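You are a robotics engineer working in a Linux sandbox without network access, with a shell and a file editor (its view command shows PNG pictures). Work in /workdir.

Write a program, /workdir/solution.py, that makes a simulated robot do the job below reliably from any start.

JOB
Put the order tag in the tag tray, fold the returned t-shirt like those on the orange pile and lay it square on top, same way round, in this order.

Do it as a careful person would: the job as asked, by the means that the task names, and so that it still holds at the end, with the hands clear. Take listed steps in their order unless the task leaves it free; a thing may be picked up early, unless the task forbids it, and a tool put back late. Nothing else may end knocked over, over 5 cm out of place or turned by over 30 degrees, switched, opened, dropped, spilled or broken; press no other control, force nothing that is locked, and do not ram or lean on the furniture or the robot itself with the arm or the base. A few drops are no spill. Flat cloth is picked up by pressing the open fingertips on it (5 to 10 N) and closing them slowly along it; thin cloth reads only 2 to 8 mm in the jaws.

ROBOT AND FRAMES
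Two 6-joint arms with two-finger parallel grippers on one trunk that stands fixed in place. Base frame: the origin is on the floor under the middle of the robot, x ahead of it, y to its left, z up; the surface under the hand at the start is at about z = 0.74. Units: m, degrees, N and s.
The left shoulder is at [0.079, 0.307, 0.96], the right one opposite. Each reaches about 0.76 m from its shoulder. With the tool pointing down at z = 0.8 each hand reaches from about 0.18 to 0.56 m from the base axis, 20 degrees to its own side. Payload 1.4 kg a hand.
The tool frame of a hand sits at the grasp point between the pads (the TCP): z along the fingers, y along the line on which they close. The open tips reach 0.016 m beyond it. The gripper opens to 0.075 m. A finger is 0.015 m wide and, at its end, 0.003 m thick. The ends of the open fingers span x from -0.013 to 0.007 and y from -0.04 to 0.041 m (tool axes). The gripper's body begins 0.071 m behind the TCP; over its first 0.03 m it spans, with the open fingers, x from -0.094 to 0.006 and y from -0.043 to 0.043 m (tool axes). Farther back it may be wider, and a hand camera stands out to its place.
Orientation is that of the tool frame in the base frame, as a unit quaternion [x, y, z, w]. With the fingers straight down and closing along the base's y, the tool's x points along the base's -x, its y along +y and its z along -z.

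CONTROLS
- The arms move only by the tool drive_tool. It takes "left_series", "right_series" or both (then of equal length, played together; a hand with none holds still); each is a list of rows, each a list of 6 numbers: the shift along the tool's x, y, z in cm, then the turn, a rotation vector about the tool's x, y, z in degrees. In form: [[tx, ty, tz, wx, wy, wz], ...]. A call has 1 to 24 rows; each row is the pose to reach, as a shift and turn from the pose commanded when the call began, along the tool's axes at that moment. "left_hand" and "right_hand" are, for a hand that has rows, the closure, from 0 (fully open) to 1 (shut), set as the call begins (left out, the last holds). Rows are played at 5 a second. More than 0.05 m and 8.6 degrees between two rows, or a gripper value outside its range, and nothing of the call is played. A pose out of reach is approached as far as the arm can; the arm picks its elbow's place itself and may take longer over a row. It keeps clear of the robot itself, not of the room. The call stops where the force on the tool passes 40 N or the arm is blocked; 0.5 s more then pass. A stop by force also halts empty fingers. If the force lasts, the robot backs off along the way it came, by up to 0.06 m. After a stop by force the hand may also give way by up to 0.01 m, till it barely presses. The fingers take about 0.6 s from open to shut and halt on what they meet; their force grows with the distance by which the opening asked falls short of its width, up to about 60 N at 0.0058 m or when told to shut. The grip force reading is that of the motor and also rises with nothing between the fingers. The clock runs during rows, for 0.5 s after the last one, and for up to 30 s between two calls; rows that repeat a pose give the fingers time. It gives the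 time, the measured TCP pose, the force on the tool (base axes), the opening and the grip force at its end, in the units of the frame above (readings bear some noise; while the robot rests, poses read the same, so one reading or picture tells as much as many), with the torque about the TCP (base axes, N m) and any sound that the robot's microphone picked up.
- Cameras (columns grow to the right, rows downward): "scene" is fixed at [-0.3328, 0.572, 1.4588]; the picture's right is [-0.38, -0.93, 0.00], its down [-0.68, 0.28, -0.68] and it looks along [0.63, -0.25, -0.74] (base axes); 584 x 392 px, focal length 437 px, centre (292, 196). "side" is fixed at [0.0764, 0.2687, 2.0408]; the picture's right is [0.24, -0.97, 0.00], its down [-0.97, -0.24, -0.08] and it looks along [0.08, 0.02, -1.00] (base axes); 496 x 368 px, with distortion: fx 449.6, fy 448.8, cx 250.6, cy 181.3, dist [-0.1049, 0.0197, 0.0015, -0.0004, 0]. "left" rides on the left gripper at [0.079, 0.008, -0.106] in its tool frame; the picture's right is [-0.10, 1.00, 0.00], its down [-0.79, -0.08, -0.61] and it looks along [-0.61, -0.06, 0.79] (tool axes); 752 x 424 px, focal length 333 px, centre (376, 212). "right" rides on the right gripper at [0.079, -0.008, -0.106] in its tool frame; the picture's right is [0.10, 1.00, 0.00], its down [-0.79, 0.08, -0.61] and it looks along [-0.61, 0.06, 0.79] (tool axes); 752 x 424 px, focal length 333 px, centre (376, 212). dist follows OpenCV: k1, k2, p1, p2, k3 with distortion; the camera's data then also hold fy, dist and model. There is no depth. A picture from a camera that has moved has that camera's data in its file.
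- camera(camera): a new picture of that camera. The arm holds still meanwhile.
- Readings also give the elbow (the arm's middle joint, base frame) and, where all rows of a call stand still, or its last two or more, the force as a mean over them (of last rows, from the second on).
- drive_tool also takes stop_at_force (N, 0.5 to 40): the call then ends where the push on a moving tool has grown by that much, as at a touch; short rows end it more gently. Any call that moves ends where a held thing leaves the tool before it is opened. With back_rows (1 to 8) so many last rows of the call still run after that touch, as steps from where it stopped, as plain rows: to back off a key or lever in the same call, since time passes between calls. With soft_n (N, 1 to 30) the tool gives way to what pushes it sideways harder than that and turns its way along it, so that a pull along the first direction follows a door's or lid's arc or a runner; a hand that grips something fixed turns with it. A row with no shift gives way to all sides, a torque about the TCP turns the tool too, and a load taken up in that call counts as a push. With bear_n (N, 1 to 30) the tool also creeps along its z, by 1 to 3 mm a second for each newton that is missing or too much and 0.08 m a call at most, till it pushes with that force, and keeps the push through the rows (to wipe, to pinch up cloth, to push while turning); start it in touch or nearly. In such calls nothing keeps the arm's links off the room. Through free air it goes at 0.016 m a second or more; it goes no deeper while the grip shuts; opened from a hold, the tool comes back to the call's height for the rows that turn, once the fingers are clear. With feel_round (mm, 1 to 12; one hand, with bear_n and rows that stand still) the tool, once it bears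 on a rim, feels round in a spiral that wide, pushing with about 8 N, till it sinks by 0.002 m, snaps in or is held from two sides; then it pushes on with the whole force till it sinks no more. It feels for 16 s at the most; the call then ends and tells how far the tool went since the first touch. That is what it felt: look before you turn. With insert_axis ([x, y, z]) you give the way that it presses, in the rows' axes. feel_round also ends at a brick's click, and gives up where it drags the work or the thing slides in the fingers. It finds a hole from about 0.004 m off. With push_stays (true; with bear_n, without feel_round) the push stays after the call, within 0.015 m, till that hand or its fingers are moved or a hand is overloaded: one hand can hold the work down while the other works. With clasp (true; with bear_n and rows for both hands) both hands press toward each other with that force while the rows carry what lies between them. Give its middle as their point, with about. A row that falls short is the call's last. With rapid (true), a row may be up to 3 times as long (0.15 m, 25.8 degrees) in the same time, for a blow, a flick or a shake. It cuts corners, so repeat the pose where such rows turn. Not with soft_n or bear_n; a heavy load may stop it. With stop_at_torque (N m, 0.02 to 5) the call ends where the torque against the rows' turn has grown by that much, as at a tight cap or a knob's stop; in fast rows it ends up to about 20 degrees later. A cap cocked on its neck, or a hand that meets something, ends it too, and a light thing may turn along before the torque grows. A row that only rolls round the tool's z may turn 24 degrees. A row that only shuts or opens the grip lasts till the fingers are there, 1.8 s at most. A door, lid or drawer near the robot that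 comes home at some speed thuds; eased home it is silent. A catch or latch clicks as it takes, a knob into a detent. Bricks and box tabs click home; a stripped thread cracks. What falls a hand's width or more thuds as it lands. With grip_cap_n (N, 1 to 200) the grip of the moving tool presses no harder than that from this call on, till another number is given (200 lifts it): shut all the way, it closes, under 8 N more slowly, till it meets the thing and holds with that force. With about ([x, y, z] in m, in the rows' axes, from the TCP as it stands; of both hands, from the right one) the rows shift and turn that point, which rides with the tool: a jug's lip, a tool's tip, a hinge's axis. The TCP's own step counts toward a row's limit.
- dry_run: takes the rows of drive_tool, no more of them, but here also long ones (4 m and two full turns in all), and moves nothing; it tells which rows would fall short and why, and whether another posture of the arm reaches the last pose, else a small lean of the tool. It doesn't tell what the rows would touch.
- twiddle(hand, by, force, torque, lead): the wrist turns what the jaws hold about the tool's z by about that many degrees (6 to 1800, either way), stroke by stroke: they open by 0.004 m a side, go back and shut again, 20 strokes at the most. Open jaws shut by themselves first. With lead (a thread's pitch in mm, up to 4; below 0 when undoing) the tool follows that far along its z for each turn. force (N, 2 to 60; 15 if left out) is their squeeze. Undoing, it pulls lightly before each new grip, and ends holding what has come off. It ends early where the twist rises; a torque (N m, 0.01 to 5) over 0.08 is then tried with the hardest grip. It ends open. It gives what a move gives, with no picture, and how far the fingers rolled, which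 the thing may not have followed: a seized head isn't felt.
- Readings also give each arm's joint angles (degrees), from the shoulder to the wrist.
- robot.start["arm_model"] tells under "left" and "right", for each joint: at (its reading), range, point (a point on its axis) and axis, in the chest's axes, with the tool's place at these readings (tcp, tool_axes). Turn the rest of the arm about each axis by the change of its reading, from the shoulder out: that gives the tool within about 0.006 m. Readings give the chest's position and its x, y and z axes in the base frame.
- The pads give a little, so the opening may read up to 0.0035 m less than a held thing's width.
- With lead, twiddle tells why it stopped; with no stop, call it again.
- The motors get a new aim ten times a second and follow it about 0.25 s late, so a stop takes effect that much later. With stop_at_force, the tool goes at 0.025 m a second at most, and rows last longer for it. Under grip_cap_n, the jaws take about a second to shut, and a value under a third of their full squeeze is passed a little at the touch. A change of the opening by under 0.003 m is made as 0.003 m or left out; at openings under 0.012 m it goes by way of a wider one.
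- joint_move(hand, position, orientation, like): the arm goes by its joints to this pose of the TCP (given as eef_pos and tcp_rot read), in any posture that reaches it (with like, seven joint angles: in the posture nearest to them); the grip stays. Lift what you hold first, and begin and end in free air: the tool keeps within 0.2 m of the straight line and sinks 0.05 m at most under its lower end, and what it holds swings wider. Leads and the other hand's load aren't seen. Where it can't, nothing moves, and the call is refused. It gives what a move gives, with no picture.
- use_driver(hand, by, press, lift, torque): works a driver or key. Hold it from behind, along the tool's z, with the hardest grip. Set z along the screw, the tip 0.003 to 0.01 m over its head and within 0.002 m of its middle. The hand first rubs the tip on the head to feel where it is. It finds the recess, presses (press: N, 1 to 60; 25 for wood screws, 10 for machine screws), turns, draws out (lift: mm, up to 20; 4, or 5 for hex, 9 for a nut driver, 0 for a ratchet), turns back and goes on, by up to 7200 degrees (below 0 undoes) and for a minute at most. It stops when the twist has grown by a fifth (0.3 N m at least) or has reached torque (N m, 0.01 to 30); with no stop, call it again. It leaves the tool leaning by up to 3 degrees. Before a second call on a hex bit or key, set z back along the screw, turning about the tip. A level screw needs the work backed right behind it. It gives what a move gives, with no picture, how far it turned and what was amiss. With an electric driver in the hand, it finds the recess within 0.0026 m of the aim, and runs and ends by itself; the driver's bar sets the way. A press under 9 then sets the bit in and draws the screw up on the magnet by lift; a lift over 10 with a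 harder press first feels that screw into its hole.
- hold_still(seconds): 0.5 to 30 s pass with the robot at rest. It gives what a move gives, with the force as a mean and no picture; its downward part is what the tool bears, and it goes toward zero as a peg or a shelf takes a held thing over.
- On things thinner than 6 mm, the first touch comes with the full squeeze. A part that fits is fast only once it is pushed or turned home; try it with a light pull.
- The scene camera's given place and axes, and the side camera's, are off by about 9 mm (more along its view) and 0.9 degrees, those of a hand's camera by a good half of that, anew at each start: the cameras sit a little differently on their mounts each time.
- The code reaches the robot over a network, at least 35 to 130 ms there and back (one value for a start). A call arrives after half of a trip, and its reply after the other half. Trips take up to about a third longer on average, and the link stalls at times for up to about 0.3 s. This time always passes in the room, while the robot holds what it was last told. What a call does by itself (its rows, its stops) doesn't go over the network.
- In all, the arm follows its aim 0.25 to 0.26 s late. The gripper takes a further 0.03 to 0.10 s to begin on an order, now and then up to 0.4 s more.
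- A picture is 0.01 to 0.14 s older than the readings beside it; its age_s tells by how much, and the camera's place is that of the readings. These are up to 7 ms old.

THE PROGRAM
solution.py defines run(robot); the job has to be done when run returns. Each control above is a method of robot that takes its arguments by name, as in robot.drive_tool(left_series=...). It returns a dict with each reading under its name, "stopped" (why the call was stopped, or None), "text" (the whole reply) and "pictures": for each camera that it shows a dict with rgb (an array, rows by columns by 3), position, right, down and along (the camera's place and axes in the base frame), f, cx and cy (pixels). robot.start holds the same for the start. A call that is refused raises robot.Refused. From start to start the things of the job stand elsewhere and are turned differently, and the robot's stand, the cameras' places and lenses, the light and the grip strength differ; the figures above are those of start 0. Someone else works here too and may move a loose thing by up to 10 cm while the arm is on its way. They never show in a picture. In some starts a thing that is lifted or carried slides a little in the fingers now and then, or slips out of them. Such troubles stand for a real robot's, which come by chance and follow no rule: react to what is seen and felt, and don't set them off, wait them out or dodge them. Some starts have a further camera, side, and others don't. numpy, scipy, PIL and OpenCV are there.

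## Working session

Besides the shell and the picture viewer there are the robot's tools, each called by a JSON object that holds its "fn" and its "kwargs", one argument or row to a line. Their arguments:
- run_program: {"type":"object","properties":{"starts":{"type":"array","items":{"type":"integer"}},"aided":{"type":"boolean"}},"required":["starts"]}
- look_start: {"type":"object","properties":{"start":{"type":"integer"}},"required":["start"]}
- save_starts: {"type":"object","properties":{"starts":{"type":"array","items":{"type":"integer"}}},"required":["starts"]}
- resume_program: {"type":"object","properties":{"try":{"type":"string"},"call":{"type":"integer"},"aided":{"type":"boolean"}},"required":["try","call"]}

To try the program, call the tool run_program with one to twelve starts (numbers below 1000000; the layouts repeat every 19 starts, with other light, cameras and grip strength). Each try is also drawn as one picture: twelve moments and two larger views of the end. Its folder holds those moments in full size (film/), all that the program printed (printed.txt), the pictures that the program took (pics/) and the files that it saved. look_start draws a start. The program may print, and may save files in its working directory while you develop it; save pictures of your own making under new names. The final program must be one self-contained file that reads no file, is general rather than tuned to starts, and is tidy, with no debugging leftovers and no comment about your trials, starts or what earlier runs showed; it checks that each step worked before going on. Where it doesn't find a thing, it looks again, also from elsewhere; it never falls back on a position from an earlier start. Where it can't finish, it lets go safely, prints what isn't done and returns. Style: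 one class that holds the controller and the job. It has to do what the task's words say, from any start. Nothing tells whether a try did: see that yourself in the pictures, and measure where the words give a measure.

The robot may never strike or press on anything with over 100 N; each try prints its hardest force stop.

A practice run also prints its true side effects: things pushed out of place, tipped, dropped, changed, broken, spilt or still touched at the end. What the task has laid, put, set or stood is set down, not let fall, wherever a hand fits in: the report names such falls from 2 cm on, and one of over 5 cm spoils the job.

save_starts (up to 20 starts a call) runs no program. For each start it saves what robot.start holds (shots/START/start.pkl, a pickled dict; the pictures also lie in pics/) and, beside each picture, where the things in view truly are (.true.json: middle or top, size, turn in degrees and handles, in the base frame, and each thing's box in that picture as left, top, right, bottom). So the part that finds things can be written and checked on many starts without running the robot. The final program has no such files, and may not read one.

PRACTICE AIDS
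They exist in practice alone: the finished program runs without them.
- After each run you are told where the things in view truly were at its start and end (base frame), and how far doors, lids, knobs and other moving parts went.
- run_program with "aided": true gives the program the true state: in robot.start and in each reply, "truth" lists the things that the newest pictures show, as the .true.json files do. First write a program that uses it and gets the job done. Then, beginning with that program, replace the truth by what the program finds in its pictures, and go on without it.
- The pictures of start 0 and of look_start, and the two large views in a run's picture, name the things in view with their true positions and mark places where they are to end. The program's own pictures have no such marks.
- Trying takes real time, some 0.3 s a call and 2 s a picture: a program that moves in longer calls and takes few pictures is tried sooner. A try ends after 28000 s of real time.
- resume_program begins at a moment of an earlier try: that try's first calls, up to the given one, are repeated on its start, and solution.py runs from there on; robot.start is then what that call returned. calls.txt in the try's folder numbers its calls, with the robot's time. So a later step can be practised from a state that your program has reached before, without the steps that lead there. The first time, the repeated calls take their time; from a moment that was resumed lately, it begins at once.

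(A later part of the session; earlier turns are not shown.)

```bash
cd /workdir && cat src/f_pile.py src/g_job.py src/i_run.py
```

```text
    # ---------------------------------------------------------- sliding the pile

    def view_pile(self, hands, spread=1):
        pile = self.places['pile']
        return [self.peek(hand, self.lookout(hand, pile, swing * spread, 0.14, 0.32, -2 * swing))
                for hand in hands or [self.nearer_hand(pile)] for swing in (-10, 10)]

    def track_pile(self, hands=None):
        """Find the pile again near where it is thought to be."""
        guess = self.places['pile']
        for attempt in range(1, 4):
            views = self.view_pile(hands, attempt)
            terms = [(np.arange(3), lambda place, view=view, eye=self.eye(view), blob=blob:
                      self.shape_misfit(view, eye, 'pile', place, blob), 1.0)
                     for view, blob in self.sightings(views, 'pile', guess, 0.16)]
            if len(terms) >= 2:
                fits = [self.adjust(guess + [0, 0, turn], np.array([0.05, 0.05, 60]), terms, np.geomspace(40, 4, 9))
                        for turn in (0, -20, 20)]
                self.places['pile'] = max(fits, key=lambda place: sum(
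                    (1 / (1 + (misfit(place) / 2) ** 2)).sum() for _, misfit, _ in terms))
                sun = self.read_print(views, self.place_in(self.places['pile'], self.sun), self.sizes['pile'][2])
                if sun is not None:
                    turn = sun[2] - self.sun[2]
                    self.places['pile'] = np.r_[self.to_base((*sun[:2], turn), -self.sun[:2]), turn]
                return views
        raise RuntimeError('the pile is not to be seen')

    @staticmethod
    def spots_of(places, local):
        """Points given in the frames of many places, in the base frame."""
        turn, local = np.exp(1j * np.radians(places[..., 2])), np.asarray(local)
        spots = places[..., 0] + 1j * places[..., 1] + turn * (local[..., 0] + 1j * local[..., 1])
        return np.stack([spots.real, spots.imag], axis=-1)

    def cramping(self, places, boxes):
        """By how much the pile, at these places, comes too near to boxes, to the table's edge or to the end of reach."""
        spots = self.spots_of(places[..., None, :], PILE_RIM)
        room = np.minimum.reduce([self.outside(box, spots) for box in boxes]).min(axis=-1)
        radius = np.minimum(*(self.radius(hand, places) for hand in HANDS))
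        return np.maximum([0.025 - room, 0.07 + self.outside(self.table, places), 0.3 * (radius - 0.61)], 0).sum(axis=0)

    def way_round(self, goal, boxes):
        """The place by way of which the pile slides to a goal, clear of boxes and within reach."""
        start = self.places['pile']
        spots = np.vstack([goal[:2], self.grid((0.1, -0.7), (0.75, 0.5), 0.02).reshape(-1, 2)])
        vias = np.c_[spots, np.full(len(spots), start[2] + self.wrap(goal[2] - start[2]))]
        cramped = self.cramping(np.vstack([np.linspace(start, vias, 12), np.linspace(vias, vias[0], 12)]), boxes)
        first, second = (np.linalg.norm(spots - end[:2], axis=1) for end in (start, goal))
        radius = np.minimum(*(self.radius(hand, spots) for hand in HANDS))
        cost = (first + second + 10 * cramped.max(axis=0) + 10 * np.maximum(np.abs(radius - 0.42) - 0.17, 0)
                + 10 * np.maximum(0.12 - self.outside(MOUNTING_PLATE, spots), 0) + (first < 0.06))
        cost[1:] += 0.12
        cost[0] -= first[0] < 0.06
        return vias[cost.argmin()]

    def plan_slide(self, goal):
        """A hand and its poses, with the open fingertips on one spot of the pile all the way to a goal; or None."""
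        start = self.places['pile']
        places = np.linspace(start, goal, 5)
        hand = min(HANDS, key=lambda hand: self.radius(hand, places).max())
        outward, turns = self.azimuth(hand, places[self.radius(hand, places).argmax()]), places[:, 2] - places[2, 2]
        lead = 0.04 * self.direction(self.bearing(goal - start))
        for most_tilt, inset in ((0, 0.0), (4, 0.03), (12, 0.05), (22, 0.06)):
            spots = places[:, :2] - inset * self.direction(outward + turns).T
            # Pressed near the table's edge, the pile tips over it.
            for swing in (0, -15, 15, -30, 30) if self.room(spots, ()).min() > 0.105 else ():
                poses = [self.level_stance(hand, self.point(spot, SIZES['pile'][2] + 0.006), [outward + swing + turn],
                                           most_tilt) for spot, turn in zip(spots, turns)]
                if all(poses) and self.within_joints(hand, poses[-1][0] + np.r_[lead, -0.02], poses[-1][1]):
                    return hand, [(self.point(spot, SIZES['pile'][2]) - FINGER_TIP * axes[:, 2], axes)
                                  for spot, (_, axes) in zip(spots, poses)]
        return None

    def plan_drag(self, goal, boxes, shortest):
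        """The hand and poses that drag the pile as far towards a goal as it safely goes; or None."""
        start = self.places['pile']
        leg = self.way_round(goal, boxes) - start
        return next(filter(None, (self.plan_slide(start + share * leg * [1, 1, turned])
                                  for share, turned in itertools.product((1, 0.85, 0.7, 0.55, 0.4, 0.25), (1, 0.4))
                                  if share * np.linalg.norm(leg[:2]) > shortest)), None)

    def bear_down(self, hand, shift, axes):
        """Shift a pressing hand's aim, deeper or less deep as its force asks for; whether it followed."""
        deeper = np.clip((SLIDE_PRESS - self.reading[hand + '_wrist_force'][2]) / 1500, -0.005, 0.006)
        return self.move({hand: [(self.aimed(hand)[0] + np.r_[shift, -deeper], axes)]}, 0.06, lag=0.08)

    def drag_pile(self, hand, way):
        """Press on the pile so firmly that it slides as one, and lead it along a way."""
        position, axes = way[0]
        self.travel(hand, self.shifted(hand, (position + 0.035 * UP, axes), (0, 0)), 0.16, FULL_OPENING)
        self.holding[hand] = True
        self.move({hand: [self.correct(hand, (position + 0.004 * UP, axes))]}, 0.06)
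        for _ in range(12):
            if self.reading[hand + '_wrist_force'][2] > SLIDE_PRESS - 2:
                break
            self.bear_down(hand, (0, 0), axes)
        run = (way[-1][0] - position)[:2]
        # The loaded arm gives, so the fingertips stay a little behind their reading.
        goal = self.actual(hand)[0][:2] + run * (1 + 0.012 / np.linalg.norm(run))
        for _ in range(50):
            left = goal - self.actual(hand)[0][:2]
            distance = np.linalg.norm(left)
            step = min(distance, 0.02)
            share = np.clip(1 - (distance - step) / np.linalg.norm(run), 0, 0.999) * (len(way) - 1)
            axes = self.between(way[int(share)], way[int(share) + 1], share % 1)[1]
            if (distance < 0.005 or not self.bear_down(hand, left * step / distance, axes)
                    or self.reading[hand + '_wrist_force'][2] < 0.45 * SLIDE_PRESS):
                break
        # The sideways pull is let off first, or the top shirt would slip as the press eases.
        position, axes = self.actual(hand)[0], self.aimed(hand)[1]
        self.move({hand: [(np.r_[position[:2], self.aimed(hand)[0][2]], axes)]}, 0.06, lag=0.08)
        self.holding[hand] = False
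        self.move({hand: [self.shifted(hand, (position + rise * UP, axes), (0, 0)) for rise in (0.005, 0.08)]}, 0.1)
        self.places['pile'] = self.places['pile'] + np.r_[run - (goal - position[:2]), self.wrap(
            self.bearing(axes[:, 1]) - self.bearing(way[0][1][:, 1]))]

    def push_attitudes(self):
        """Tool axes, best first, in which only the shut fingertips lead along x, each with the TCP's offset."""
        options, normals = [], np.r_[self.direction(np.array([-10, 10])), np.zeros((1, 2))]
        for lean, towards, roll in itertools.product(range(6, 55, 6), range(-80, 81, 20), range(0, 360, 15)):
            axes = self.turn(2, towards) @ self.turn(1, -lean) @ self.turn(2, roll) @ TOOL_DOWN
            end, body = FINGER_END @ axes.T, FINGER_BODY @ axes.T
            lead, floor = end[end[:, 0].argmax()], end[:, 2].min()
            gap = ((lead - body) @ normals).min()
            if gap > 0.002 and lead[2] - floor < 0.01 and body[:, 2].min() - floor > 0.004:
                options.append((min(gap, 0.02) - 0.5 * (lead[2] - floor) - 1e-4 * lean, axes,
                                np.array([-lead[0], -lead[1], 0.005 - floor])))
        return [option[1:] for option in sorted(options, key=lambda option: -option[0])]

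    def push_poses(self, spots, normal, check):
        """Poses, all in one attitude, with the fingertips leading along a normal at the spots; or None."""
        turn = self.turn(2, normal)
        for axes, offset in self.push_attitudes:
            poses = [(self.point(spot, 0) + turn @ offset, turn @ axes) for spot in spots]
            if check(*poses):
                return poses
        return None

    def push_reach(self):
        """How far from its shoulder a hand can push, for normals every ten degrees off the arm's direction."""
        reach = np.zeros(37)
        for index in range(19):
            for radius in np.arange(0.7, 0.2, -0.015):
                if self.push_poses([BASE['left'][:2] + (radius, 0)], 10 * index,
                                   lambda pose: self.within_joints('left', *pose)):
                    reach[index] = reach[36 - index] = radius
                    break
        return reach

    def push_moves(self):
        """Pushes in the pile's frame, as rows: contact, normal, the fingertips' stroke, and the pile's shift and turn."""
        rows = []
        for normal, offset, slant, length in itertools.product(
                (0, 90, 180, 270), (-0.07, -0.045, -0.02, 0.0, 0.02, 0.045, 0.07), (-15, 0, 15), (0.02, 0.045, 0.08)):
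            depth, span = PILE_FOOT / 2 if normal % 180 == 0 else PILE_FOOT[::-1] / 2
            start = np.array([-depth, offset * span / 0.1])
            stroke, place, contact = length * self.direction(slant), np.zeros(3), start.copy()
            for _ in range(8):
                # Quasi-static pushing: the force keeps within the friction cone, and the tip slides if it has to.
                step, lever = self.to_local((0, 0, place[2]), stroke / 8), np.array([-contact[1], contact[0]])
                mobility = np.eye(2) + np.outer(lever, lever) / PILE_GYRATION ** 2
                force = np.linalg.solve(mobility, step)
                force = np.array([1.0, np.clip(force[1] / force[0], -PUSH_FRICTION, PUSH_FRICTION)])
                force *= step[0] / (mobility @ force)[0]
                contact[1] += step[1] - (mobility @ force)[1]
                place = np.r_[self.to_base(place, force), place[2] + np.degrees(lever @ force / PILE_GYRATION ** 2)]
            if abs(place[2]) < 24 and abs(contact[1]) < span - 0.012:
                frame = (0, 0, normal)
                rows.append([*self.to_base(frame, start), normal + place[2] / 2, *self.to_base(frame, stroke),
                             *self.to_base(frame, place[:2]), place[2]])
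        return np.array(rows)

    def push_margin(self, hand, places, moves):
        """How far within a hand's reach pushes are, at these places of the pile."""
        margins = []
        for share in (-0.2, 1.0):
            spots = self.spots_of(places, moves[..., :2] + share * moves[..., 3:5])
            away = spots - BASE[hand][:2]
            off = (places[..., 2] + moves[..., 2] - np.degrees(np.arctan2(away[..., 1], away[..., 0]))) % 360
            margins += [np.interp(off, np.arange(0, 361, 10), self.push_reach) - 0.01 - self.radius(hand, spots),
                        self.radius(hand, spots) - 0.22, self.outside(MOUNTING_PLATE, spots) - 0.09]
        return np.minimum.reduce(margins)

    def miss(self, places, goal):
        """How far the pile is from a goal at these places, its turn included."""
        return np.linalg.norm(places[..., :2] - goal[:2], axis=-1) + 0.0012 * np.abs(self.wrap(places[..., 2] - goal[2]))

    def plan_pushes(self, goal, boxes):
        """First pushes, best first, of short series that bring the pile nearest to a goal, clear of boxes."""
        moves = self.push_moves
        backs = moves[:, :2] - self.direction(moves[:, 2]).T * np.array([0.02, 0.06])[:, None, None]
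        places, firsts, costs, ranked = self.places['pile'][None], np.array([-1]), np.zeros(1), []
        allowed = self.cramping(np.vstack([places, goal]), boxes).max() + 0.003
        for _ in range(12):
            margin = np.maximum(*(self.push_margin(hand, places[:, None], moves) for hand in HANDS))
            for box, back in itertools.product(boxes, backs):
                margin[self.outside(box, self.spots_of(places[:, None], back)) < 0.025] = -1
            old, move = np.nonzero(margin > 0)
            firsts = np.where(firsts[old] < 0, move, firsts[old])
            costs = costs[old] + PUSH_COST + 0.3 * np.maximum(0.03 - margin[old, move], 0)
            places = np.c_[self.spots_of(places[old], moves[move, 5:7]), places[old, 2] + moves[move, 7]]
            totals = costs + self.miss(places, goal)
            order = np.argsort(totals)
            cells = np.round(places[order] / [0.012, 0.012, 6]) @ [1, 1e3, 1e6]
            order = order[np.sort(np.unique(cells, return_index=True)[1])][:1500]
            order = order[self.cramping(places[order], boxes) <= allowed][:300]
            places, firsts, costs = places[order], firsts[order], costs[order]
            ranked += zip(totals[order], firsts)
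            if not len(order) or costs.min() > min(ranked)[0]:
                break
        now = self.miss(self.places['pile'], goal)
        return [moves[first] for first in dict.fromkeys(first for total, first in sorted(ranked) if total < now)]

    def push_pile(self, move):
        """Make a push with the shut fingertips against the lowest shirt; False if no hand can."""
        place = self.places['pile']
        contact, normal = self.to_base(place, move[:2]), place[2] + move[2]
        stroke, back = self.to_base((0, 0, place[2]), move[3:5]), -0.03 * self.direction(normal)
        side = round(move[2] / 90) % 4
        slack = self.push_slack.get(side, 0.008)
        touch = contact + slack * self.direction(normal)
        for hand in sorted(HANDS, key=lambda hand: -self.push_margin(hand, place, move)):
            poses = self.push_poses([contact + back, touch, touch + stroke], normal, lambda first, second, last: (
                self.reaches(hand, *first) and self.reaches(hand, *second) and self.reaches(hand, *last, ['tray'])))
            above = poses and self.lean(hand, poses[0][0] + 0.09 * UP, poses[0][1])
            if above:
                self.travel(hand, above, 0.15, 0.0)
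                if (self.move({hand: [(poses[0][0] + 0.015 * UP, poses[0][1])]}, 0.12)
                        and self.move({hand: [self.correct(hand, poses[0])]}, 0.08)):
                    self.move({hand: [self.correct(hand, pose) for pose in poses[1:]]}, 0.07)
                    self.places['pile'] = self.place_in(place, move[5:])
                position, axes = self.aimed(hand)
                self.move({hand: [self.lean(hand, position + np.r_[back, rise], axes) for rise in (0.01, 0.1)]}, 0.15)
                expected = self.places['pile']
                self.track_pile()
                lost = (expected - self.places['pile'])[:2] @ self.direction(normal)
                self.push_slack[side] = np.clip(slack + 0.6 * lost, 0.0, 0.03)
                return True
        return False

    def slide_pile(self, goal, boxes=()):
        """Bring the pile to a place, round boxes, looking after each move; whether it is there."""
        boxes = [*boxes, self.box_of('tray'), (*MOUNTING_PLATE[:3], *np.subtract(MOUNTING_PLATE[3:5], 0.04))]
        # With the t-shirt on top it can only be pushed; without, it is dragged for the long part of the way.
        bare = self.sizes['pile'] == SIZES['pile']
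        for _ in range(MOST_PUSHES):
            miss = self.miss(self.places['pile'], goal)
            if miss < 0.02:
                break
            drag = bare and miss > 0.25 and self.plan_drag(goal, boxes, 0.15)
            if not drag and any(map(self.push_pile, self.plan_pushes(goal, boxes)[:20])):
                continue
            drag = drag or bare and self.plan_drag(goal, boxes, 0.04)
            if not drag:
                break
            self.drag_pile(*drag)
            self.track_pile()
        return self.miss(self.places['pile'], goal) < 0.04

    # -------------------------------------------------------------------- piling

    def plan_carry(self, shirt, packet):
        """Waypoints that take the folded t-shirt by the corners of its fold and draw it up on the pile; or None."""
        pile, top = self.places['pile'], SIZES['pile'][2]
        spots = self.corner_spots(shirt, (*packet[:2], packet[2] + 180), 0.005, 0.016)
        width = np.linalg.norm(spots['left'] - spots['right']) + 0.004
        way = [(0, 0), (0, 0.03), (0.08, 0.1), (0.25, 0.15), (0.55, 0.15), (0.78, 0.115), (0.92, top + 0.03), (1, top + 0.018)]
        tips = {hand: [self.point(spots[hand] + share * (self.to_base(pile, (-0.094, side * width)) - spots[hand]), height)
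                       for share, height in way] for hand, side in zip(HANDS, (0.5, -0.5))}
        turns = [self.turn(2, min(1, 1.5 * share) * self.wrap(pile[2] - packet[2])) for share, _ in way]
        return self.plan_hold(tips, turns, packet[2] + 90)

    def carry_to_pile(self, shirt, packet):
        """Lay the folded t-shirt on the pile; whether it was let go there."""
        ways = self.plan_carry(shirt, packet)
        shifts = ways and self.pinch({hand: way[0] for hand, way in ways.items()}, shirt, 0.05)
        held = shifts and self.move({hand: [self.shifted(hand, pose, (shifts[hand] - shifts[self.other(hand)]) / 2)
                                            for pose in way[1:]] for hand, way in ways.items()}, 0.1)
        if ways:
            self.let_go(HANDS, opening=0.035)
        return bool(held)

    def inspect_pile(self):
        """Note the t-shirt's print on the pile, to track the pile by; whether the t-shirt lies square."""
        pile, height = self.places['pile'], SIZES['pile'][2] + PACKET[2]
        self.sizes['pile'] = (*SIZES['pile'][:2], height)
        sun = self.read_print(self.view_pile(HANDS), self.place_in(pile, PILE_SUN), height)
        if sun is None:
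            return False
        self.sun = np.r_[self.to_local(pile, sun), self.wrap(sun[2] - pile[2])]
        return np.linalg.norm((self.sun - PILE_SUN)[:2]) < 0.03 and abs(self.sun[2]) < 12

    # --------------------------------------------------------------- making room

    def plan_tray_slide(self, goal):
        """A hand and its poses astride one wall of the tray, where that is and at a goal; or None."""
        options = []
        for hand, side, along, tilt in itertools.product(HANDS, range(0, 360, 90), (90, -90), range(-24, 33, 8)):
            wall = self.direction(side) * (np.array(SIZES['tray'][:2]) / 2 - 0.002)
            poses = [(self.point(self.to_base(place, wall), 0.034), self.attitude(place[2] + side + along, tilt))
                     for place in (self.places['tray'], goal)]
            if all(self.reaches(hand, position + rise * UP, axes) for position, axes in poses for rise in (0, 0.04)):
                options.append((abs(tilt) + 2000 * max(0, 0.035 - self.clearance(poses[0][0], ['tag']))
                                + 0.1 * abs(self.joints_for(hand, *poses[0])[5]), hand, poses))
        return min(options, key=lambda option: option[0])[1:] if options else None

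    def slide_tray(self, goal):
        """Take the tray by a wall and slide it to a place; whether it is now there."""
        for _ in range(6):
            self.locate(self.look_for('tray'), 'tag')
            tray = self.places['tray']
            turn = self.wrap(goal[2] - tray[2], 90)
            if np.linalg.norm(goal[:2] - tray[:2]) < 0.018 and abs(turn) < 10:
                return True
            plan = self.plan_tray_slide(np.r_[goal[:2], tray[2] + turn])
            if plan is None:
                break
            hand, (first, last) = plan
            self.travel(hand, (first[0] + 0.04 * UP, first[1]), 0.1, 0.04)
            if self.locate([self.shoot(hand)], 'tray') and np.linalg.norm(self.places['tray'][:2] - tray[:2]) > 0.015:
                continue
            self.holding[hand] = True
            if self.move({hand: [self.correct(hand, first)]}, 0.08):
                self.set_jaws([hand], 0.0, grip_cap_n=25)
                self.move({hand: [self.correct(hand, last)]}, 0.08)
                self.places['tray'] = tray + np.r_[(self.actual(hand)[0] - first[0])[:2], turn]
            self.let_go([hand], opening=0.03)
        return False

    def parking_place(self, thing, end):
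        """The place within a hand's reach where a thing is most out of the way of a lay with this end."""
        place, home, size = self.places[thing], self.homes.get(thing, self.places[thing]), self.sizes[thing][0] / 2
        spots = np.vstack([place[:2], self.grid((-0.1, -0.9), (0.8, 0.9), 0.02).reshape(-1, 2)])
        lay = (*self.to_base(end, (-0.17, 0)), end[2], 0.53, 0.5)
        radius = np.minimum.reduce([self.radius(hand, spots) for hand in (HANDS if thing == 'pile' else [self.nearer_hand(place)])])
        fits = np.minimum.reduce([self.room(spots, ()) - size - 0.012, 0.55 - radius, radius - 0.25,
                                  self.clearance(spots, {'tray', 'pile'} - {thing}) - size - 0.1,
                                  self.outside(MOUNTING_PLATE, spots) - size - 0.05]) > 0
        score = np.minimum(self.outside(lay, spots) - size, 0.1) - 0.15 * np.linalg.norm(spots - home[:2], axis=1)
        score[1:] -= 0.02 + ~fits[1:]
        return np.r_[spots[score.argmax()], place[2]]

    def make_room(self):
        """Move the tray, and the pile if need be, away from where both hands work best."""
        self.look_for('tray')
        self.look_for('pile')
        (beside, end), (without, free_end) = self.plan_final_lay(['pile']), self.plan_final_lay([])
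        crowded = without > beside + 0.02
        goal = self.parking_place('tray', free_end if crowded else end)
        if (goal != self.places['tray']).any():
            self.homes.setdefault('tray', self.places['tray'])
            self.slide_tray(goal)
        if crowded:
            self.track_pile()
            self.homes.setdefault('pile', self.places['pile'])
            heap = self.watch(self.hanging_place())
            self.slide_pile(self.parking_place('pile', free_end), [(*heap['middle'], 0.0, *2 * heap['points'].std(axis=0))])

    # ------------------------------------------------------------------- the job

    def fold_and_pile(self):
        """Spread and fold the t-shirt, slide the pile before it and draw it up on that."""
        self.make_room()
        shirt, packet = self.fold(*self.spread(self.watch(self.hanging_place())))
        self.track_pile()
        self.homes.setdefault('pile', self.places['pile'])
        before = self.place_in(packet, (-packet[3] / 2 - PILE_FOOT[0] / 2 - 0.035, 0, 0))
        if not self.slide_pile(before, [packet]):
            raise RuntimeError('the pile does not come within reach of both hands')
        self.track_pile(HANDS)
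        if not self.carry_to_pile(shirt, packet):
            raise RuntimeError('the t-shirt is not on the pile')
        self.inspect_pile()

    def put_pile_back(self):
        if 'pile' in self.homes:
            self.track_pile()
            if not self.slide_pile(self.homes['pile']):
                raise RuntimeError('the pile is not back in its place')

    def put_tray_back(self):
        if 'tray' in self.homes and not self.slide_tray(self.homes['tray']):
            raise RuntimeError('the tray is not back in its place')

    def persist(self, step, tries):
        """Do a step; where it fails, let go, draw back and begin it anew. Whether it was done."""
        trouble = None
        for attempt in range(tries + 1):
            try:
                if trouble:
                    self.command = {hand: self.read_pose(hand) for hand in HANDS}
                    self.set_down()
                    self.rest()
                if attempt < tries:
                    step()
                    return True
            except (RuntimeError, self.robot.Refused) as error:
                trouble = error
        print(f'Not done: {step.__name__.replace("_", " ")} ({trouble}).')
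        return False

    def work(self):
        """Do the job's steps in their order, put back what was moved aside, and draw the hands clear."""
        steps = [self.survey, self.put_tag_in_tray, self.fold_and_pile]
        while steps and self.persist(steps[0], MOST_TRIES):
            steps.pop(0)
        for step in steps[1:]:
            print(f'Not begun: {step.__name__.replace("_", " ")}.')
        for step in (self.put_pile_back, self.put_tray_back, self.rest):
            self.persist(step, 2)


def run(robot):
    ShirtFolder(robot).work()
```

```bash
cd /workdir && cat src/b_seeing.py src/c_tag.py
```

```text
    # -------------------------------------------------------------------- seeing

    @staticmethod
    def classify(rgb):
        """What each pixel shows, going by its hue against the table's, and its redness."""
        image = cv2.GaussianBlur(rgb.astype(np.float32), (0, 0), 1.0) + 4
        red, blue = np.log(image[..., 0] / image[..., 1]), np.log(image[..., 2] / image[..., 1])
        teal = (red < -0.14) & (np.abs(blue) < 0.15) & (image[..., 1] > 50)
        table_red, table_blue, table_green = (
            [np.median(channel[teal]) for channel in (red, blue, image[..., 1])] if teal.sum() > 500
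            else (-0.23, -0.02, 110))
        red, blue = red - table_red - 0.23, blue - table_blue - 0.02
        labels = np.full(red.shape, OTHER, np.uint8)
        labels[(red < -0.125) & (np.abs(blue) < 0.2) & (image[..., 1] > 30)] = TABLE
        labels[(blue > 0.15) & (red < 0)] = TRAY
        labels[(red > 0.09) & (blue < -0.1)] = CLOTH
        bright = image[..., 1] > 1.08 * table_green
        labels[(red > 0) & (red < 0.24) & (blue < -0.1) & bright] = PRINT
        labels[(blue < -0.33) & (red > -0.15) & (red < 0.16) & (image[..., 1] > 0.85 * table_green)] = TAG
        return labels, red

    def shoot(self, camera):
        """A new picture with what is needed to place its camera."""
        picture = self.call('camera', camera=camera)['pictures'][camera]
        labels, red = self.classify(picture['rgb'])
        return {'camera': camera, 'labels': labels, 'red': red, 'rgb': picture['rgb'],
                'focal': np.array([picture['f'], picture.get('fy') or picture['f']]),
                'centre': np.array([picture['cx'], picture['cy']]), 'dist': picture.get('dist'),
                'position': np.array(picture['position']),
                'axes': np.array([picture['right'], picture['down'], picture['along']]),
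                'tool': self.read_pose(camera) if camera in HANDS else None}

    def eye(self, view, errors=None):
        """The true position and axes of a picture's camera."""
        errors = self.errors[view['camera']] if errors is None else errors
        turn = Rotation.from_rotvec(errors[:3], degrees=True).as_matrix()
        if view['tool'] is None:
            return view['position'] + errors[3:6], view['axes'] @ turn.T
        read, read_axes = view['tool']
        position, axes = self.chain(view['camera'], self.joints_for(view['camera'], read, read_axes) + errors[6:])[2]
        return (position + axes @ (read_axes.T @ (view['position'] - read) + errors[3:6]),
                view['axes'] @ (axes @ turn @ read_axes.T).T)

    def pixels_of(self, view, points):
        """Where points appear in a picture; far outside it if they lie behind the camera."""
        position, axes = self.eye(view)
        local = (np.asarray(points) - position) @ axes.T
        flat = local[..., :2] / np.maximum(local[..., 2:], 1e-3)
        if view['dist'] is not None:
            k1, k2, p1, p2, k3 = view['dist']
            x, y = flat[..., 0], flat[..., 1]
            square = np.minimum(x * x + y * y, 1.5)
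            gain = 1 + square * (k1 + square * (k2 + square * k3))
            flat = np.stack([x * gain + 2 * p1 * x * y + p2 * (square + 2 * x * x),
                             y * gain + p1 * (square + 2 * y * y) + 2 * p2 * x * y], -1)
        return np.clip(flat * view['focal'] + view['centre'], -5000, 5000)

    @staticmethod
    def rays_of(view, pixels):
        """Pixels as undistorted rays in the camera's axes."""
        flat = (np.asarray(pixels, float).reshape(-1, 2) - view['centre']) / view['focal']
        if view['dist'] is not None and len(flat):
            flat = cv2.undistortPoints(flat[:, None], np.eye(3), np.array(view['dist'], float))[:, 0]
        return np.c_[flat, np.ones(len(flat))]

    def on_plane(self, view, rays, height):
        """Where rays meet the level plane at a height above the table."""
        position, axes = self.eye(view)
        rays = rays @ axes
        return position[:2] + rays[:, :2] * (TABLE_Z + height - position[2]) / np.minimum(rays[:, 2:], -0.02)

    def sample(self, view, image, grid, height, border=0):
        """An image of a view, read at a grid of places in a level plane."""
        pixels = self.pixels_of(view, np.dstack([grid, np.full(grid.shape[:2], TABLE_Z + height)])).astype(np.float32)
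        mode = cv2.INTER_NEAREST if image.dtype == np.uint8 else cv2.INTER_LINEAR
        return cv2.remap(image, pixels, None, mode, borderValue=border)

    @staticmethod
    def grid(low, high, step):
        return np.dstack(np.meshgrid(np.arange(low[0], high[0], step), np.arange(low[1], high[1], step), indexing='ij'))

    @staticmethod
    def morph(mask, operation, size):
        kernel = cv2.getStructuringElement(cv2.MORPH_ELLIPSE, (size, size))
        return cv2.morphologyEx(mask.astype(np.uint8), operation, kernel) > 0

    @staticmethod
    def outlines(mask):
        contours = cv2.findContours(mask.astype(np.uint8), cv2.RETR_EXTERNAL, cv2.CHAIN_APPROX_NONE)[0]
        return [contour[:, 0] for contour in contours]

    @staticmethod
    def thinned(points, count):
        return points[::max(1, int(np.ceil(len(points) / count)))]

    def solid(self, thing, place):
        """Points round the foot and the top of a thing that stands at a place."""
        (length, width, height), radius = self.sizes[thing], CORNER_RADIUS[thing]
        rim = self.direction(np.arange(15, 360, 30)).T
        rim = self.to_base(place, np.sign(rim) * (np.array([length, width]) / 2 - radius) + 1.035 * radius * rim)
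        return np.vstack([np.c_[rim, np.full(len(rim), TABLE_Z + rise)] for rise in (0, height)])

    def blobs(self, view, thing):
        """Patches of a thing's colour on the table: their middles, areas and edges against the table."""
        labels = view['labels']
        mask = labels == COLOUR[thing]
        if thing == 'pile':
            mask |= (labels == PRINT) & self.morph(mask, cv2.MORPH_DILATE, 7)
        backdrop = (labels == TABLE) | ((labels == TRAY) & (thing == 'tag'))
        backdrop = self.morph(self.morph(backdrop, cv2.MORPH_OPEN, 3), cv2.MORPH_DILATE, 9)
        backdrop[:3], backdrop[-3:], backdrop[:, :3], backdrop[:, -3:] = False, False, False, False
        found = []
        for outline in self.outlines(self.morph(mask, cv2.MORPH_CLOSE, 5)):
            edge = outline[backdrop[outline[:, 1], outline[:, 0]]]
            if len(edge) < max(15, 0.25 * len(outline)):
                continue
            plan = self.on_plane(view, self.rays_of(view, outline), self.sizes[thing][2] / 2)
            middle = (plan.min(axis=0) + plan.max(axis=0)) / 2
            area = cv2.contourArea(cv2.convexHull(plan.astype(np.float32))) / np.prod(self.sizes[thing][:2])
            if self.outside(self.table, middle) < 0.02 and 0.25 < area < 4:
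                found.append({'middle': middle, 'whole': len(edge) / len(outline), 'plan': plan,
                              'rays': self.rays_of(view, self.thinned(edge, 50)),
                              'sun': self.sun_in(view, outline, self.sizes[thing][2]) if thing == 'pile' else None})
        return found

    def sun_in(self, view, outline, height):
        """The ray to the print's disc, if it shows whole within an outline."""
        for patch in self.outlines(self.morph(view['labels'] == PRINT, cv2.MORPH_OPEN, 3)):
            if len(patch) < 12 or cv2.pointPolygonTest(outline, patch.mean(axis=0), False) < 0:
                continue
            rays = self.rays_of(view, patch)
            plan = self.on_plane(view, rays, height).astype(np.float32)
            area, radius = cv2.contourArea(plan), cv2.minEnclosingCircle(plan * 1000)[1] / 1000
            if 0.02 < radius < 0.034 and area > 0.66 * np.pi * radius ** 2:
                return rays.mean(axis=0)
        return None

    def read_print(self, views, guess, height):
        """The place and turn of the print on a folded shirt, both being roughly known; or None."""
        disc, found = self.grid((-0.07, -0.07), (0.07, 0.07), 0.0015), []
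        ring = np.abs(np.linalg.norm(disc, axis=-1) - 0.051) < 0.019
        for view in views:
            rim = guess[:2] + 0.06 * self.direction(np.arange(0, 360, 30)).T
            outline = self.pixels_of(view, [self.point(spot, height) for spot in rim]).astype(np.float32)
            ray = self.sun_in(view, outline, height) if view['tool'] else None
            if ray is not None:
                sun = (*self.on_plane(view, ray[None], height)[0], guess[2])
                rays = disc[ring & (self.sample(view, view['labels'], self.to_base(sun, disc), height) == PRINT)]
                phase = np.exp(1j * SUN_RAYS * np.arctan2(rays[:, 1], rays[:, 0])).sum() / max(len(rays), 400)
                if abs(phase) > 0.4:
                    found.append([*sun[:2], guess[2] + np.degrees(np.angle(-phase)) / SUN_RAYS])
        return np.median(found, axis=0) if found else None

    def shape_misfit(self, view, eye, thing, place, blob):
        """How many pixels a patch's edge, and the print in it, lie from where a thing at a place has them."""
        local = (self.solid(thing, place) - eye[0]) @ eye[1].T
        flat = local[:, :2] / np.maximum(local[:, 2:], 0.02)
        hull = flat[cv2.convexHull(flat.astype(np.float32), returnPoints=False)[:, 0]]
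        normals = (np.roll(hull, -1, axis=0) - hull) @ [[0, -1], [1, 0]]
        normals /= np.linalg.norm(normals, axis=1, keepdims=True) + 1e-12
        misses = (blob['rays'][:, :2] @ normals.T - (hull * normals).sum(axis=1)).max(axis=1) * view['focal'][0] + 0.5
        if blob['sun'] is None:
            return misses
        sun = eye[1] @ (self.point(self.to_base(place, self.sun[:2]), self.sizes[thing][2]) - eye[0])
        return np.r_[misses, np.tile((blob['sun'][:2] - sun[:2] / max(sun[2], 0.02)) * view['focal'], 20)]

    def table_rim(self, view):
        """Rays along the borders of the table's colour that no thing of the job makes."""
        labels = view['labels']
        keep = ~self.morph(self.morph((labels == TRAY) | (labels == TAG) | (view['red'] > 0.3), cv2.MORPH_OPEN, 3),
                           cv2.MORPH_DILATE, 15)
        keep[:4], keep[-4:], keep[:, :4], keep[:, -4:] = False, False, False, False
        rim = [outline for outline in self.outlines(self.morph(labels == TABLE, cv2.MORPH_OPEN, 5)) if len(outline) > 150]
        rim = np.vstack(rim + [np.zeros((0, 2), int)])
        rays = self.rays_of(view, rim[keep[rim[:, 1], rim[:, 0]]])
        return self.thinned(rays[np.abs(self.rim_misfit(view, self.eye(view), self.table, rays)) < 30], 150)

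    def rim_misfit(self, view, eye, table, rays):
        """How many pixels the rays pass from the nearest edge of the table."""
        corners = self.to_base(table, np.array([[1, 1], [1, -1], [-1, -1], [-1, 1]]) * np.array(table[3:5]) / 2)
        corners = (np.c_[corners, np.full(4, TABLE_Z)] - eye[0]) @ eye[1].T
        lines = np.cross(corners, np.roll(corners, -1, axis=0))
        misses = rays @ (lines / np.linalg.norm(lines[:, :2], axis=1, keepdims=True)).T * view['focal'][0] + 0.5
        return misses[np.arange(len(rays)), np.abs(misses).argmin(axis=1)]

    @staticmethod
    def adjust(start, spread, terms, scales):
        """Robust least squares. Terms are (indices, function of those values, weight); spread is the prior's."""
        values = np.array(start, float)
        for scale in scales:
            normal, slope = np.diag(spread ** -2.0), (values - start) / spread ** 2
            for indices, misfit, weight in terms:
                residual = misfit(values[indices])
                nudges = np.diag(1e-3 * spread[indices])
                jacobian = np.stack([(misfit(values[indices] + nudge) - residual) / nudge.sum() for nudge in nudges], 1)
                jacobian[np.abs(jacobian * spread[indices]).max(axis=1) > 1000] = 0
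                weights = weight / (1 + (residual / scale) ** 2) ** 2
                normal[np.ix_(indices, indices)] += jacobian.T @ (weights[:, None] * jacobian)
                slope[indices] += jacobian.T @ (weights * residual)
            values -= np.linalg.solve(normal, slope)
        return values

    def find_table(self, views):
        """The rectangle that holds the most of the table's colour and the least else."""
        grid = self.grid((-0.6, -1.3), (1.4, 1.3), 0.01)
        seen = np.array([self.sample(view, view['labels'], grid, 0, 255) for view in views])
        score = np.clip((seen == TABLE).sum(axis=0) - 0.6 * (seen == OTHER).sum(axis=0), -1, 1)
        points, score = grid[score != 0], score[score != 0]
        best = (0, None)
        for turn in np.arange(-45.0, 45.0):
            cells = np.round(self.to_local((0, 0, turn), points) * 100).astype(int) + 200
            limits = np.array([[0, 400], [0, 400]])
            for axis in (0, 1, 0, 1):
                within = (cells[:, 1 - axis] >= limits[1 - axis, 0]) & (cells[:, 1 - axis] <= limits[1 - axis, 1])
                gains = score[within] if limits.max() < 400 else np.maximum(score[within], 0) - 0.1
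                total = np.cumsum(np.bincount(cells[within, axis], gains, 400))
                end = (total - np.minimum.accumulate(total)).argmax()
                limits[axis] = end - total[end::-1].argmin() + 1, end
            gain = total[end] - total[:end + 1].min()
            if gain > best[0]:
                best = gain, (*self.to_base((0, 0, turn), limits.mean(axis=1) / 100 - 2), turn,
                              *(np.diff(limits)[:, 0] + 1) / 100)
        if best[0] < 1000:
            raise RuntimeError('the table is not to be seen')
        self.table = np.array(best[1])

    def wall(self):
        """A box for the wall at the table's right end, with a margin for the forearm."""
        turn = self.table[2] + 90 * (self.table[4] > self.table[3])
        left = self.direction(turn) * np.sign(self.direction(turn)[1])
        return (*(self.table[:2] - (max(self.table[3:]) / 2 + 0.47) * left), turn, 1.0, 4.0, 0.0, 3.0)

    def sightings(self, views, thing, near, within=0.09):
        """For each view that shows it, the patch of a thing that is near a place."""
        found = []
        for view in views:
            blobs = [blob for blob in self.blobs(view, thing) if np.linalg.norm(blob['middle'] - near[:2]) < within]
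            if blobs:
                found.append((view, max(blobs, key=lambda blob: len(blob['plan']))))
        return found

    def locate(self, views, thing, tolerance=1.5):
        """Find a thing where its shape best explains the pictures; whether it was found."""
        middles = []
        for blob in sorted((blob for view in views for blob in self.blobs(view, thing)), key=lambda blob: -blob['whole']):
            if all(np.linalg.norm(blob['middle'] - middle) > 0.07 for middle in middles):
                middles.append(blob['middle'])
        best = (0, None)
        for middle in middles[:4]:
            terms = [(np.arange(3), lambda place, view=view, eye=self.eye(view), blob=blob:
                      self.shape_misfit(view, eye, thing, place, blob), 1.0)
                     for view, blob in self.sightings(views, thing, middle)]
            for turn in range(0, 360 if thing == 'pile' else 180, 45):
                place = self.adjust([*middle, turn], np.array([0.05, 0.05, 60]), terms,
                                    np.geomspace(40, 2 * tolerance, 9))
                support = np.concatenate([1 / (1 + (misfit(place) / tolerance) ** 2) for _, misfit, _ in terms])
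                if support.sum() > 15 and support.sum() * support.mean() > best[0]:
                    best = support.sum() * support.mean(), place
        if best[1] is not None:
            self.places[thing] = best[1]
        return best[1] is not None

    def calibrate(self, views):
        """Fit the joints' offsets, the cameras' mounts, the table and the things to all pictures at once."""
        names = [*self.errors, *self.places, 'table']
        blocks = [*(np.zeros(12) for _ in self.errors), *self.places.values(), self.table]
        spreads = ([[0.5] * 3 + [0.005] * 3 + [2.0] * 6 if name in HANDS else [0.9] * 3 + [0.01] * 3 + [1.0] * 6
                    for name in self.errors] + [[0.04, 0.04, 20]] * len(self.places) + [[0.04, 0.04, 4, 0.06, 0.06]])
        index = dict(zip(names, np.split(np.arange(sum(map(len, blocks))), np.cumsum([len(b) for b in blocks]))))
        terms = []
        for view in views:
            rays = self.table_rim(view)
            if len(rays):
                terms.append((np.r_[index[view['camera']], index['table']], lambda values, view=view, rays=rays:
                              self.rim_misfit(view, self.eye(view, values[:12]), values[12:], rays), 0.03))
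        for thing, place in self.places.items():
            for view, blob in self.sightings(views, thing, place):
                terms.append((np.r_[index[view['camera']], index[thing]],
                              lambda values, view=view, thing=thing, blob=blob: self.shape_misfit(
                                  view, self.eye(view, values[:12]), thing, values[12:], blob),
                              0.03 if thing == 'pile' else 0.08))
        values = self.adjust(np.concatenate(blocks), np.concatenate(spreads), terms, np.geomspace(40, 2.5, 14))
        self.errors = {name: values[index[name]] for name in self.errors}
        self.places = {thing: values[index[thing]] for thing in self.places}
        self.table = values[index['table']]

    def lookout(self, hand, target, swing=0.0, distance=0.3, height=0.3, roll=0.0):
        """A pose from which a hand's camera sees a place on the table past the fingers."""
        limits = (-62, 115) if hand == 'left' else (-115, 62)
        azimuth, far = np.clip(self.azimuth(hand, target) + swing, *limits), self.radius(hand, target)
        for radius in np.arange(np.clip(far - distance, np.clip(far - 0.12, 0.17, 0.23), 0.4), 0.16, -0.03):
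            tilt = self.bearing((height, far - radius)) - self.bearing((height, distance))
            pose = self.raised(hand, azimuth, radius, height, roll, max(tilt, 0))
            if pose:
                return pose
        return self.rest_pose(hand)

    def peek(self, hand, pose):
        self.travel(hand, pose, 0.18, opening=0.0)
        return self.shoot(hand)

    def survey(self):
        """Look all round, find the table, the tray, the tag and the pile, and calibrate on them."""
        self.move({hand: [self.rest_pose(hand)] for hand in HANDS}, opening=0.0)
        views = [self.shoot(camera) for camera in (*self.fixed_cameras, *HANDS)]
        for hand, side in zip(HANDS, (1, -1)):
            views += [self.peek(hand, self.raised(hand, side * azimuth, 0.2, 0.3)) for azimuth in (70, 5, -45)]
            self.rest([hand])
        self.find_table(views)
        self.fixtures = [*ROBOT_PARTS, self.wall()]
        for thing in ('tray', 'tag'):
            self.locate(views, thing, 8)
        self.calibrate(views)
        self.locate(views, 'pile', 4)
        for hand in HANDS:
            targets = sorted([place[:2] for place in self.places.values()] + [np.array(self.table[:2])],
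                             key=lambda target: self.azimuth(hand, target))
            for target, roll in zip(targets, itertools.cycle((35, -35))):
                if self.radius(hand, target) < 0.85:
                    views.append(self.peek(hand, self.lookout(hand, target, -roll / 2, 0.08, 0.19, roll)))
                    views.append(self.peek(hand, self.lookout(hand, target, roll / 4, 0.25, 0.36, -roll / 2)))
            self.rest([hand])
        for tolerance in (5, 2):
            for thing in SIZES:
                self.locate(views, thing, tolerance)
            self.calibrate(views)
        self.fixtures = [*ROBOT_PARTS, self.wall()]
        return views

    def nearer_hand(self, place):
        return min(HANDS, key=lambda hand: self.radius(hand, place[:2]))

    def look_for(self, thing):
        """Find a thing afresh, where it was last seen or else all round; the pictures that show it."""
        if thing in self.places:
            place = self.places[thing]
            hand = self.nearer_hand(place)
            views = [self.peek(hand, self.lookout(hand, place, swing, 0.14, 0.26, -2 * swing)) for swing in (-10, 10)]
            if self.locate(views, thing):
                return views
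        views = []
        for hand, side in zip(HANDS, (1, -1)):
            views += [self.peek(hand, self.raised(hand, side * azimuth, radius, 0.3))
                      for azimuth, radius in ((-50, 0.2), (-20, 0.33), (10, 0.2), (40, 0.33), (80, 0.2))]
            self.rest([hand])
        views += [self.shoot(camera) for camera in self.fixed_cameras]
        if not self.locate(views, thing):
            raise RuntimeError(f'the {thing} is not to be seen')
        return views

    # ------------------------------------------------------------------- the tag

    def grip_width(self, hand):
        return self.reading[hand + '_grip_width']

    def correct(self, hand, pose):
        """A pose shifted to make up for how far the hand now trails its command."""
        miss = self.aimed(hand)[0] - self.actual(hand)[0]
        return pose[0] + np.clip(miss, -0.008, 0.008), pose[1]

    def tag_grasp(self, hands):
        """The hand and pose that take the tag most squarely, across its width if possible."""
        tag, options = self.places['tag'], []
        for hand, quarter in itertools.product(hands, range(4)):
            heading = tag[2] + 90 * quarter
            pose = self.level_stance(hand, self.point(tag, 0.02), [heading])
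            if pose is None:
                continue
            fingers = tag[:2] + np.outer([-0.042, 0.042], self.direction(heading + 90))
            cramped = max(0, 0.012 - min(self.outside(box, fingers).min() for box in self.obstacles()))
            cost = (self.angle_between(pose[1], self.attitude(heading)) + 40 * (quarter % 2) + 5000 * cramped
                    + 0.1 * abs(self.wrap(heading - self.azimuth(hand, tag)))
                    + 500 * max(0, self.radius(hand, self.places['tray'][:2]) - 0.55))
            options.append((cost, hand, pose))
        if not options:
            raise RuntimeError('the tag is out of reach')
        return min(options, key=lambda option: option[0])[1:]

    def pick_tag(self):
        """The hand that now holds the tag, or None."""
        hand = self.tag_grasp(HANDS)[0]
        for _ in range(4):
            before = self.places['tag']
            position, axes = self.tag_grasp([hand])[1]
            self.travel(hand, self.lean(hand, position + 0.06 * UP, axes), 0.1, FULL_OPENING, 0.235)
            if not self.locate([self.shoot(hand)], 'tag'):
                return None
            after = self.places['tag']
            if np.linalg.norm(after[:2] - before[:2]) < 0.012 and abs(self.wrap(after[2] - before[2], 180)) < 8:
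                break
        position = self.point(self.places['tag'], 0.02)
        self.move({hand: [(position + 0.035 * UP, axes)]}, 0.1)
        if self.move({hand: [self.correct(hand, (position, axes))]}, 0.08):
            self.set_jaws([hand], 0.0, grip_cap_n=25)
        self.holding[hand] = 0.03 < self.grip_width(hand) < 0.068
        if self.holding[hand]:
            return hand
        self.set_jaws([hand], FULL_OPENING)
        return None

    def tray_stance(self, hand, grasp):
        """A pose that sets the tag down in the tray, leaning as nearly as possible as in the grasp."""
        tray, options = self.places['tray'], []
        inward = -self.direction(self.azimuth(hand, tray))
        for shift, turn in itertools.product((0.0, 0.018), range(-90, 91, 15)):
            axes = self.turn(2, self.azimuth(hand, tray) + turn - self.bearing(grasp[:, 1]) + 90) @ grasp
            pose = self.lean(hand, self.point(tray[:2] + shift * inward, 0.026), axes)
            if pose is not None:
                lean = self.angle_between(axes, pose[1])
                options.append((lean + 100 * shift + 0.02 * abs(turn),
                                (pose[0] + 0.02 * np.sin(np.radians(lean)) * UP, pose[1])))
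        if not options:
            raise RuntimeError('the tray is out of reach')
        return min(options, key=lambda option: option[0])[1]

    def carry_tag(self, hand):
        grasp, width = self.aimed(hand)[1], self.grip_width(hand)
        for _ in range(4):
            before = self.places['tray']
            position, axes = self.tray_stance(hand, grasp)
            above = self.lean(hand, self.point(position, 0.075), axes)
            if not self.move({hand: self.way_over(hand, above, 0.075)}, 0.15) or self.grip_width(hand) < 0.02:
                break
            if not self.locate([self.shoot(camera) for camera in (hand, *self.fixed_cameras)], 'tray'):
                self.places['tray'] = before
            if np.linalg.norm(self.places['tray'][:2] - before[:2]) < 0.015:
                self.move({hand: [self.correct(hand, (position, axes))]}, 0.08)
                break
        self.holding[hand] = False
        self.set_jaws([hand], min(FULL_OPENING, width + 0.014))
        position, axes = self.aimed(hand)
        self.move({hand: [self.lean(hand, self.point(position, 0.1), axes)]}, 0.15)

    def put_tag_in_tray(self):
        for _ in range(6):
            self.look_for('tray')
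            self.look_for('tag')
            if self.outside(self.box_of('tray'), self.places['tag']) < -0.02:
                return
            hand = self.pick_tag()
            if hand:
                self.carry_tag(hand)
                self.places['tag'] = self.places['tray']
        raise RuntimeError('the tag is not in the tray')
```

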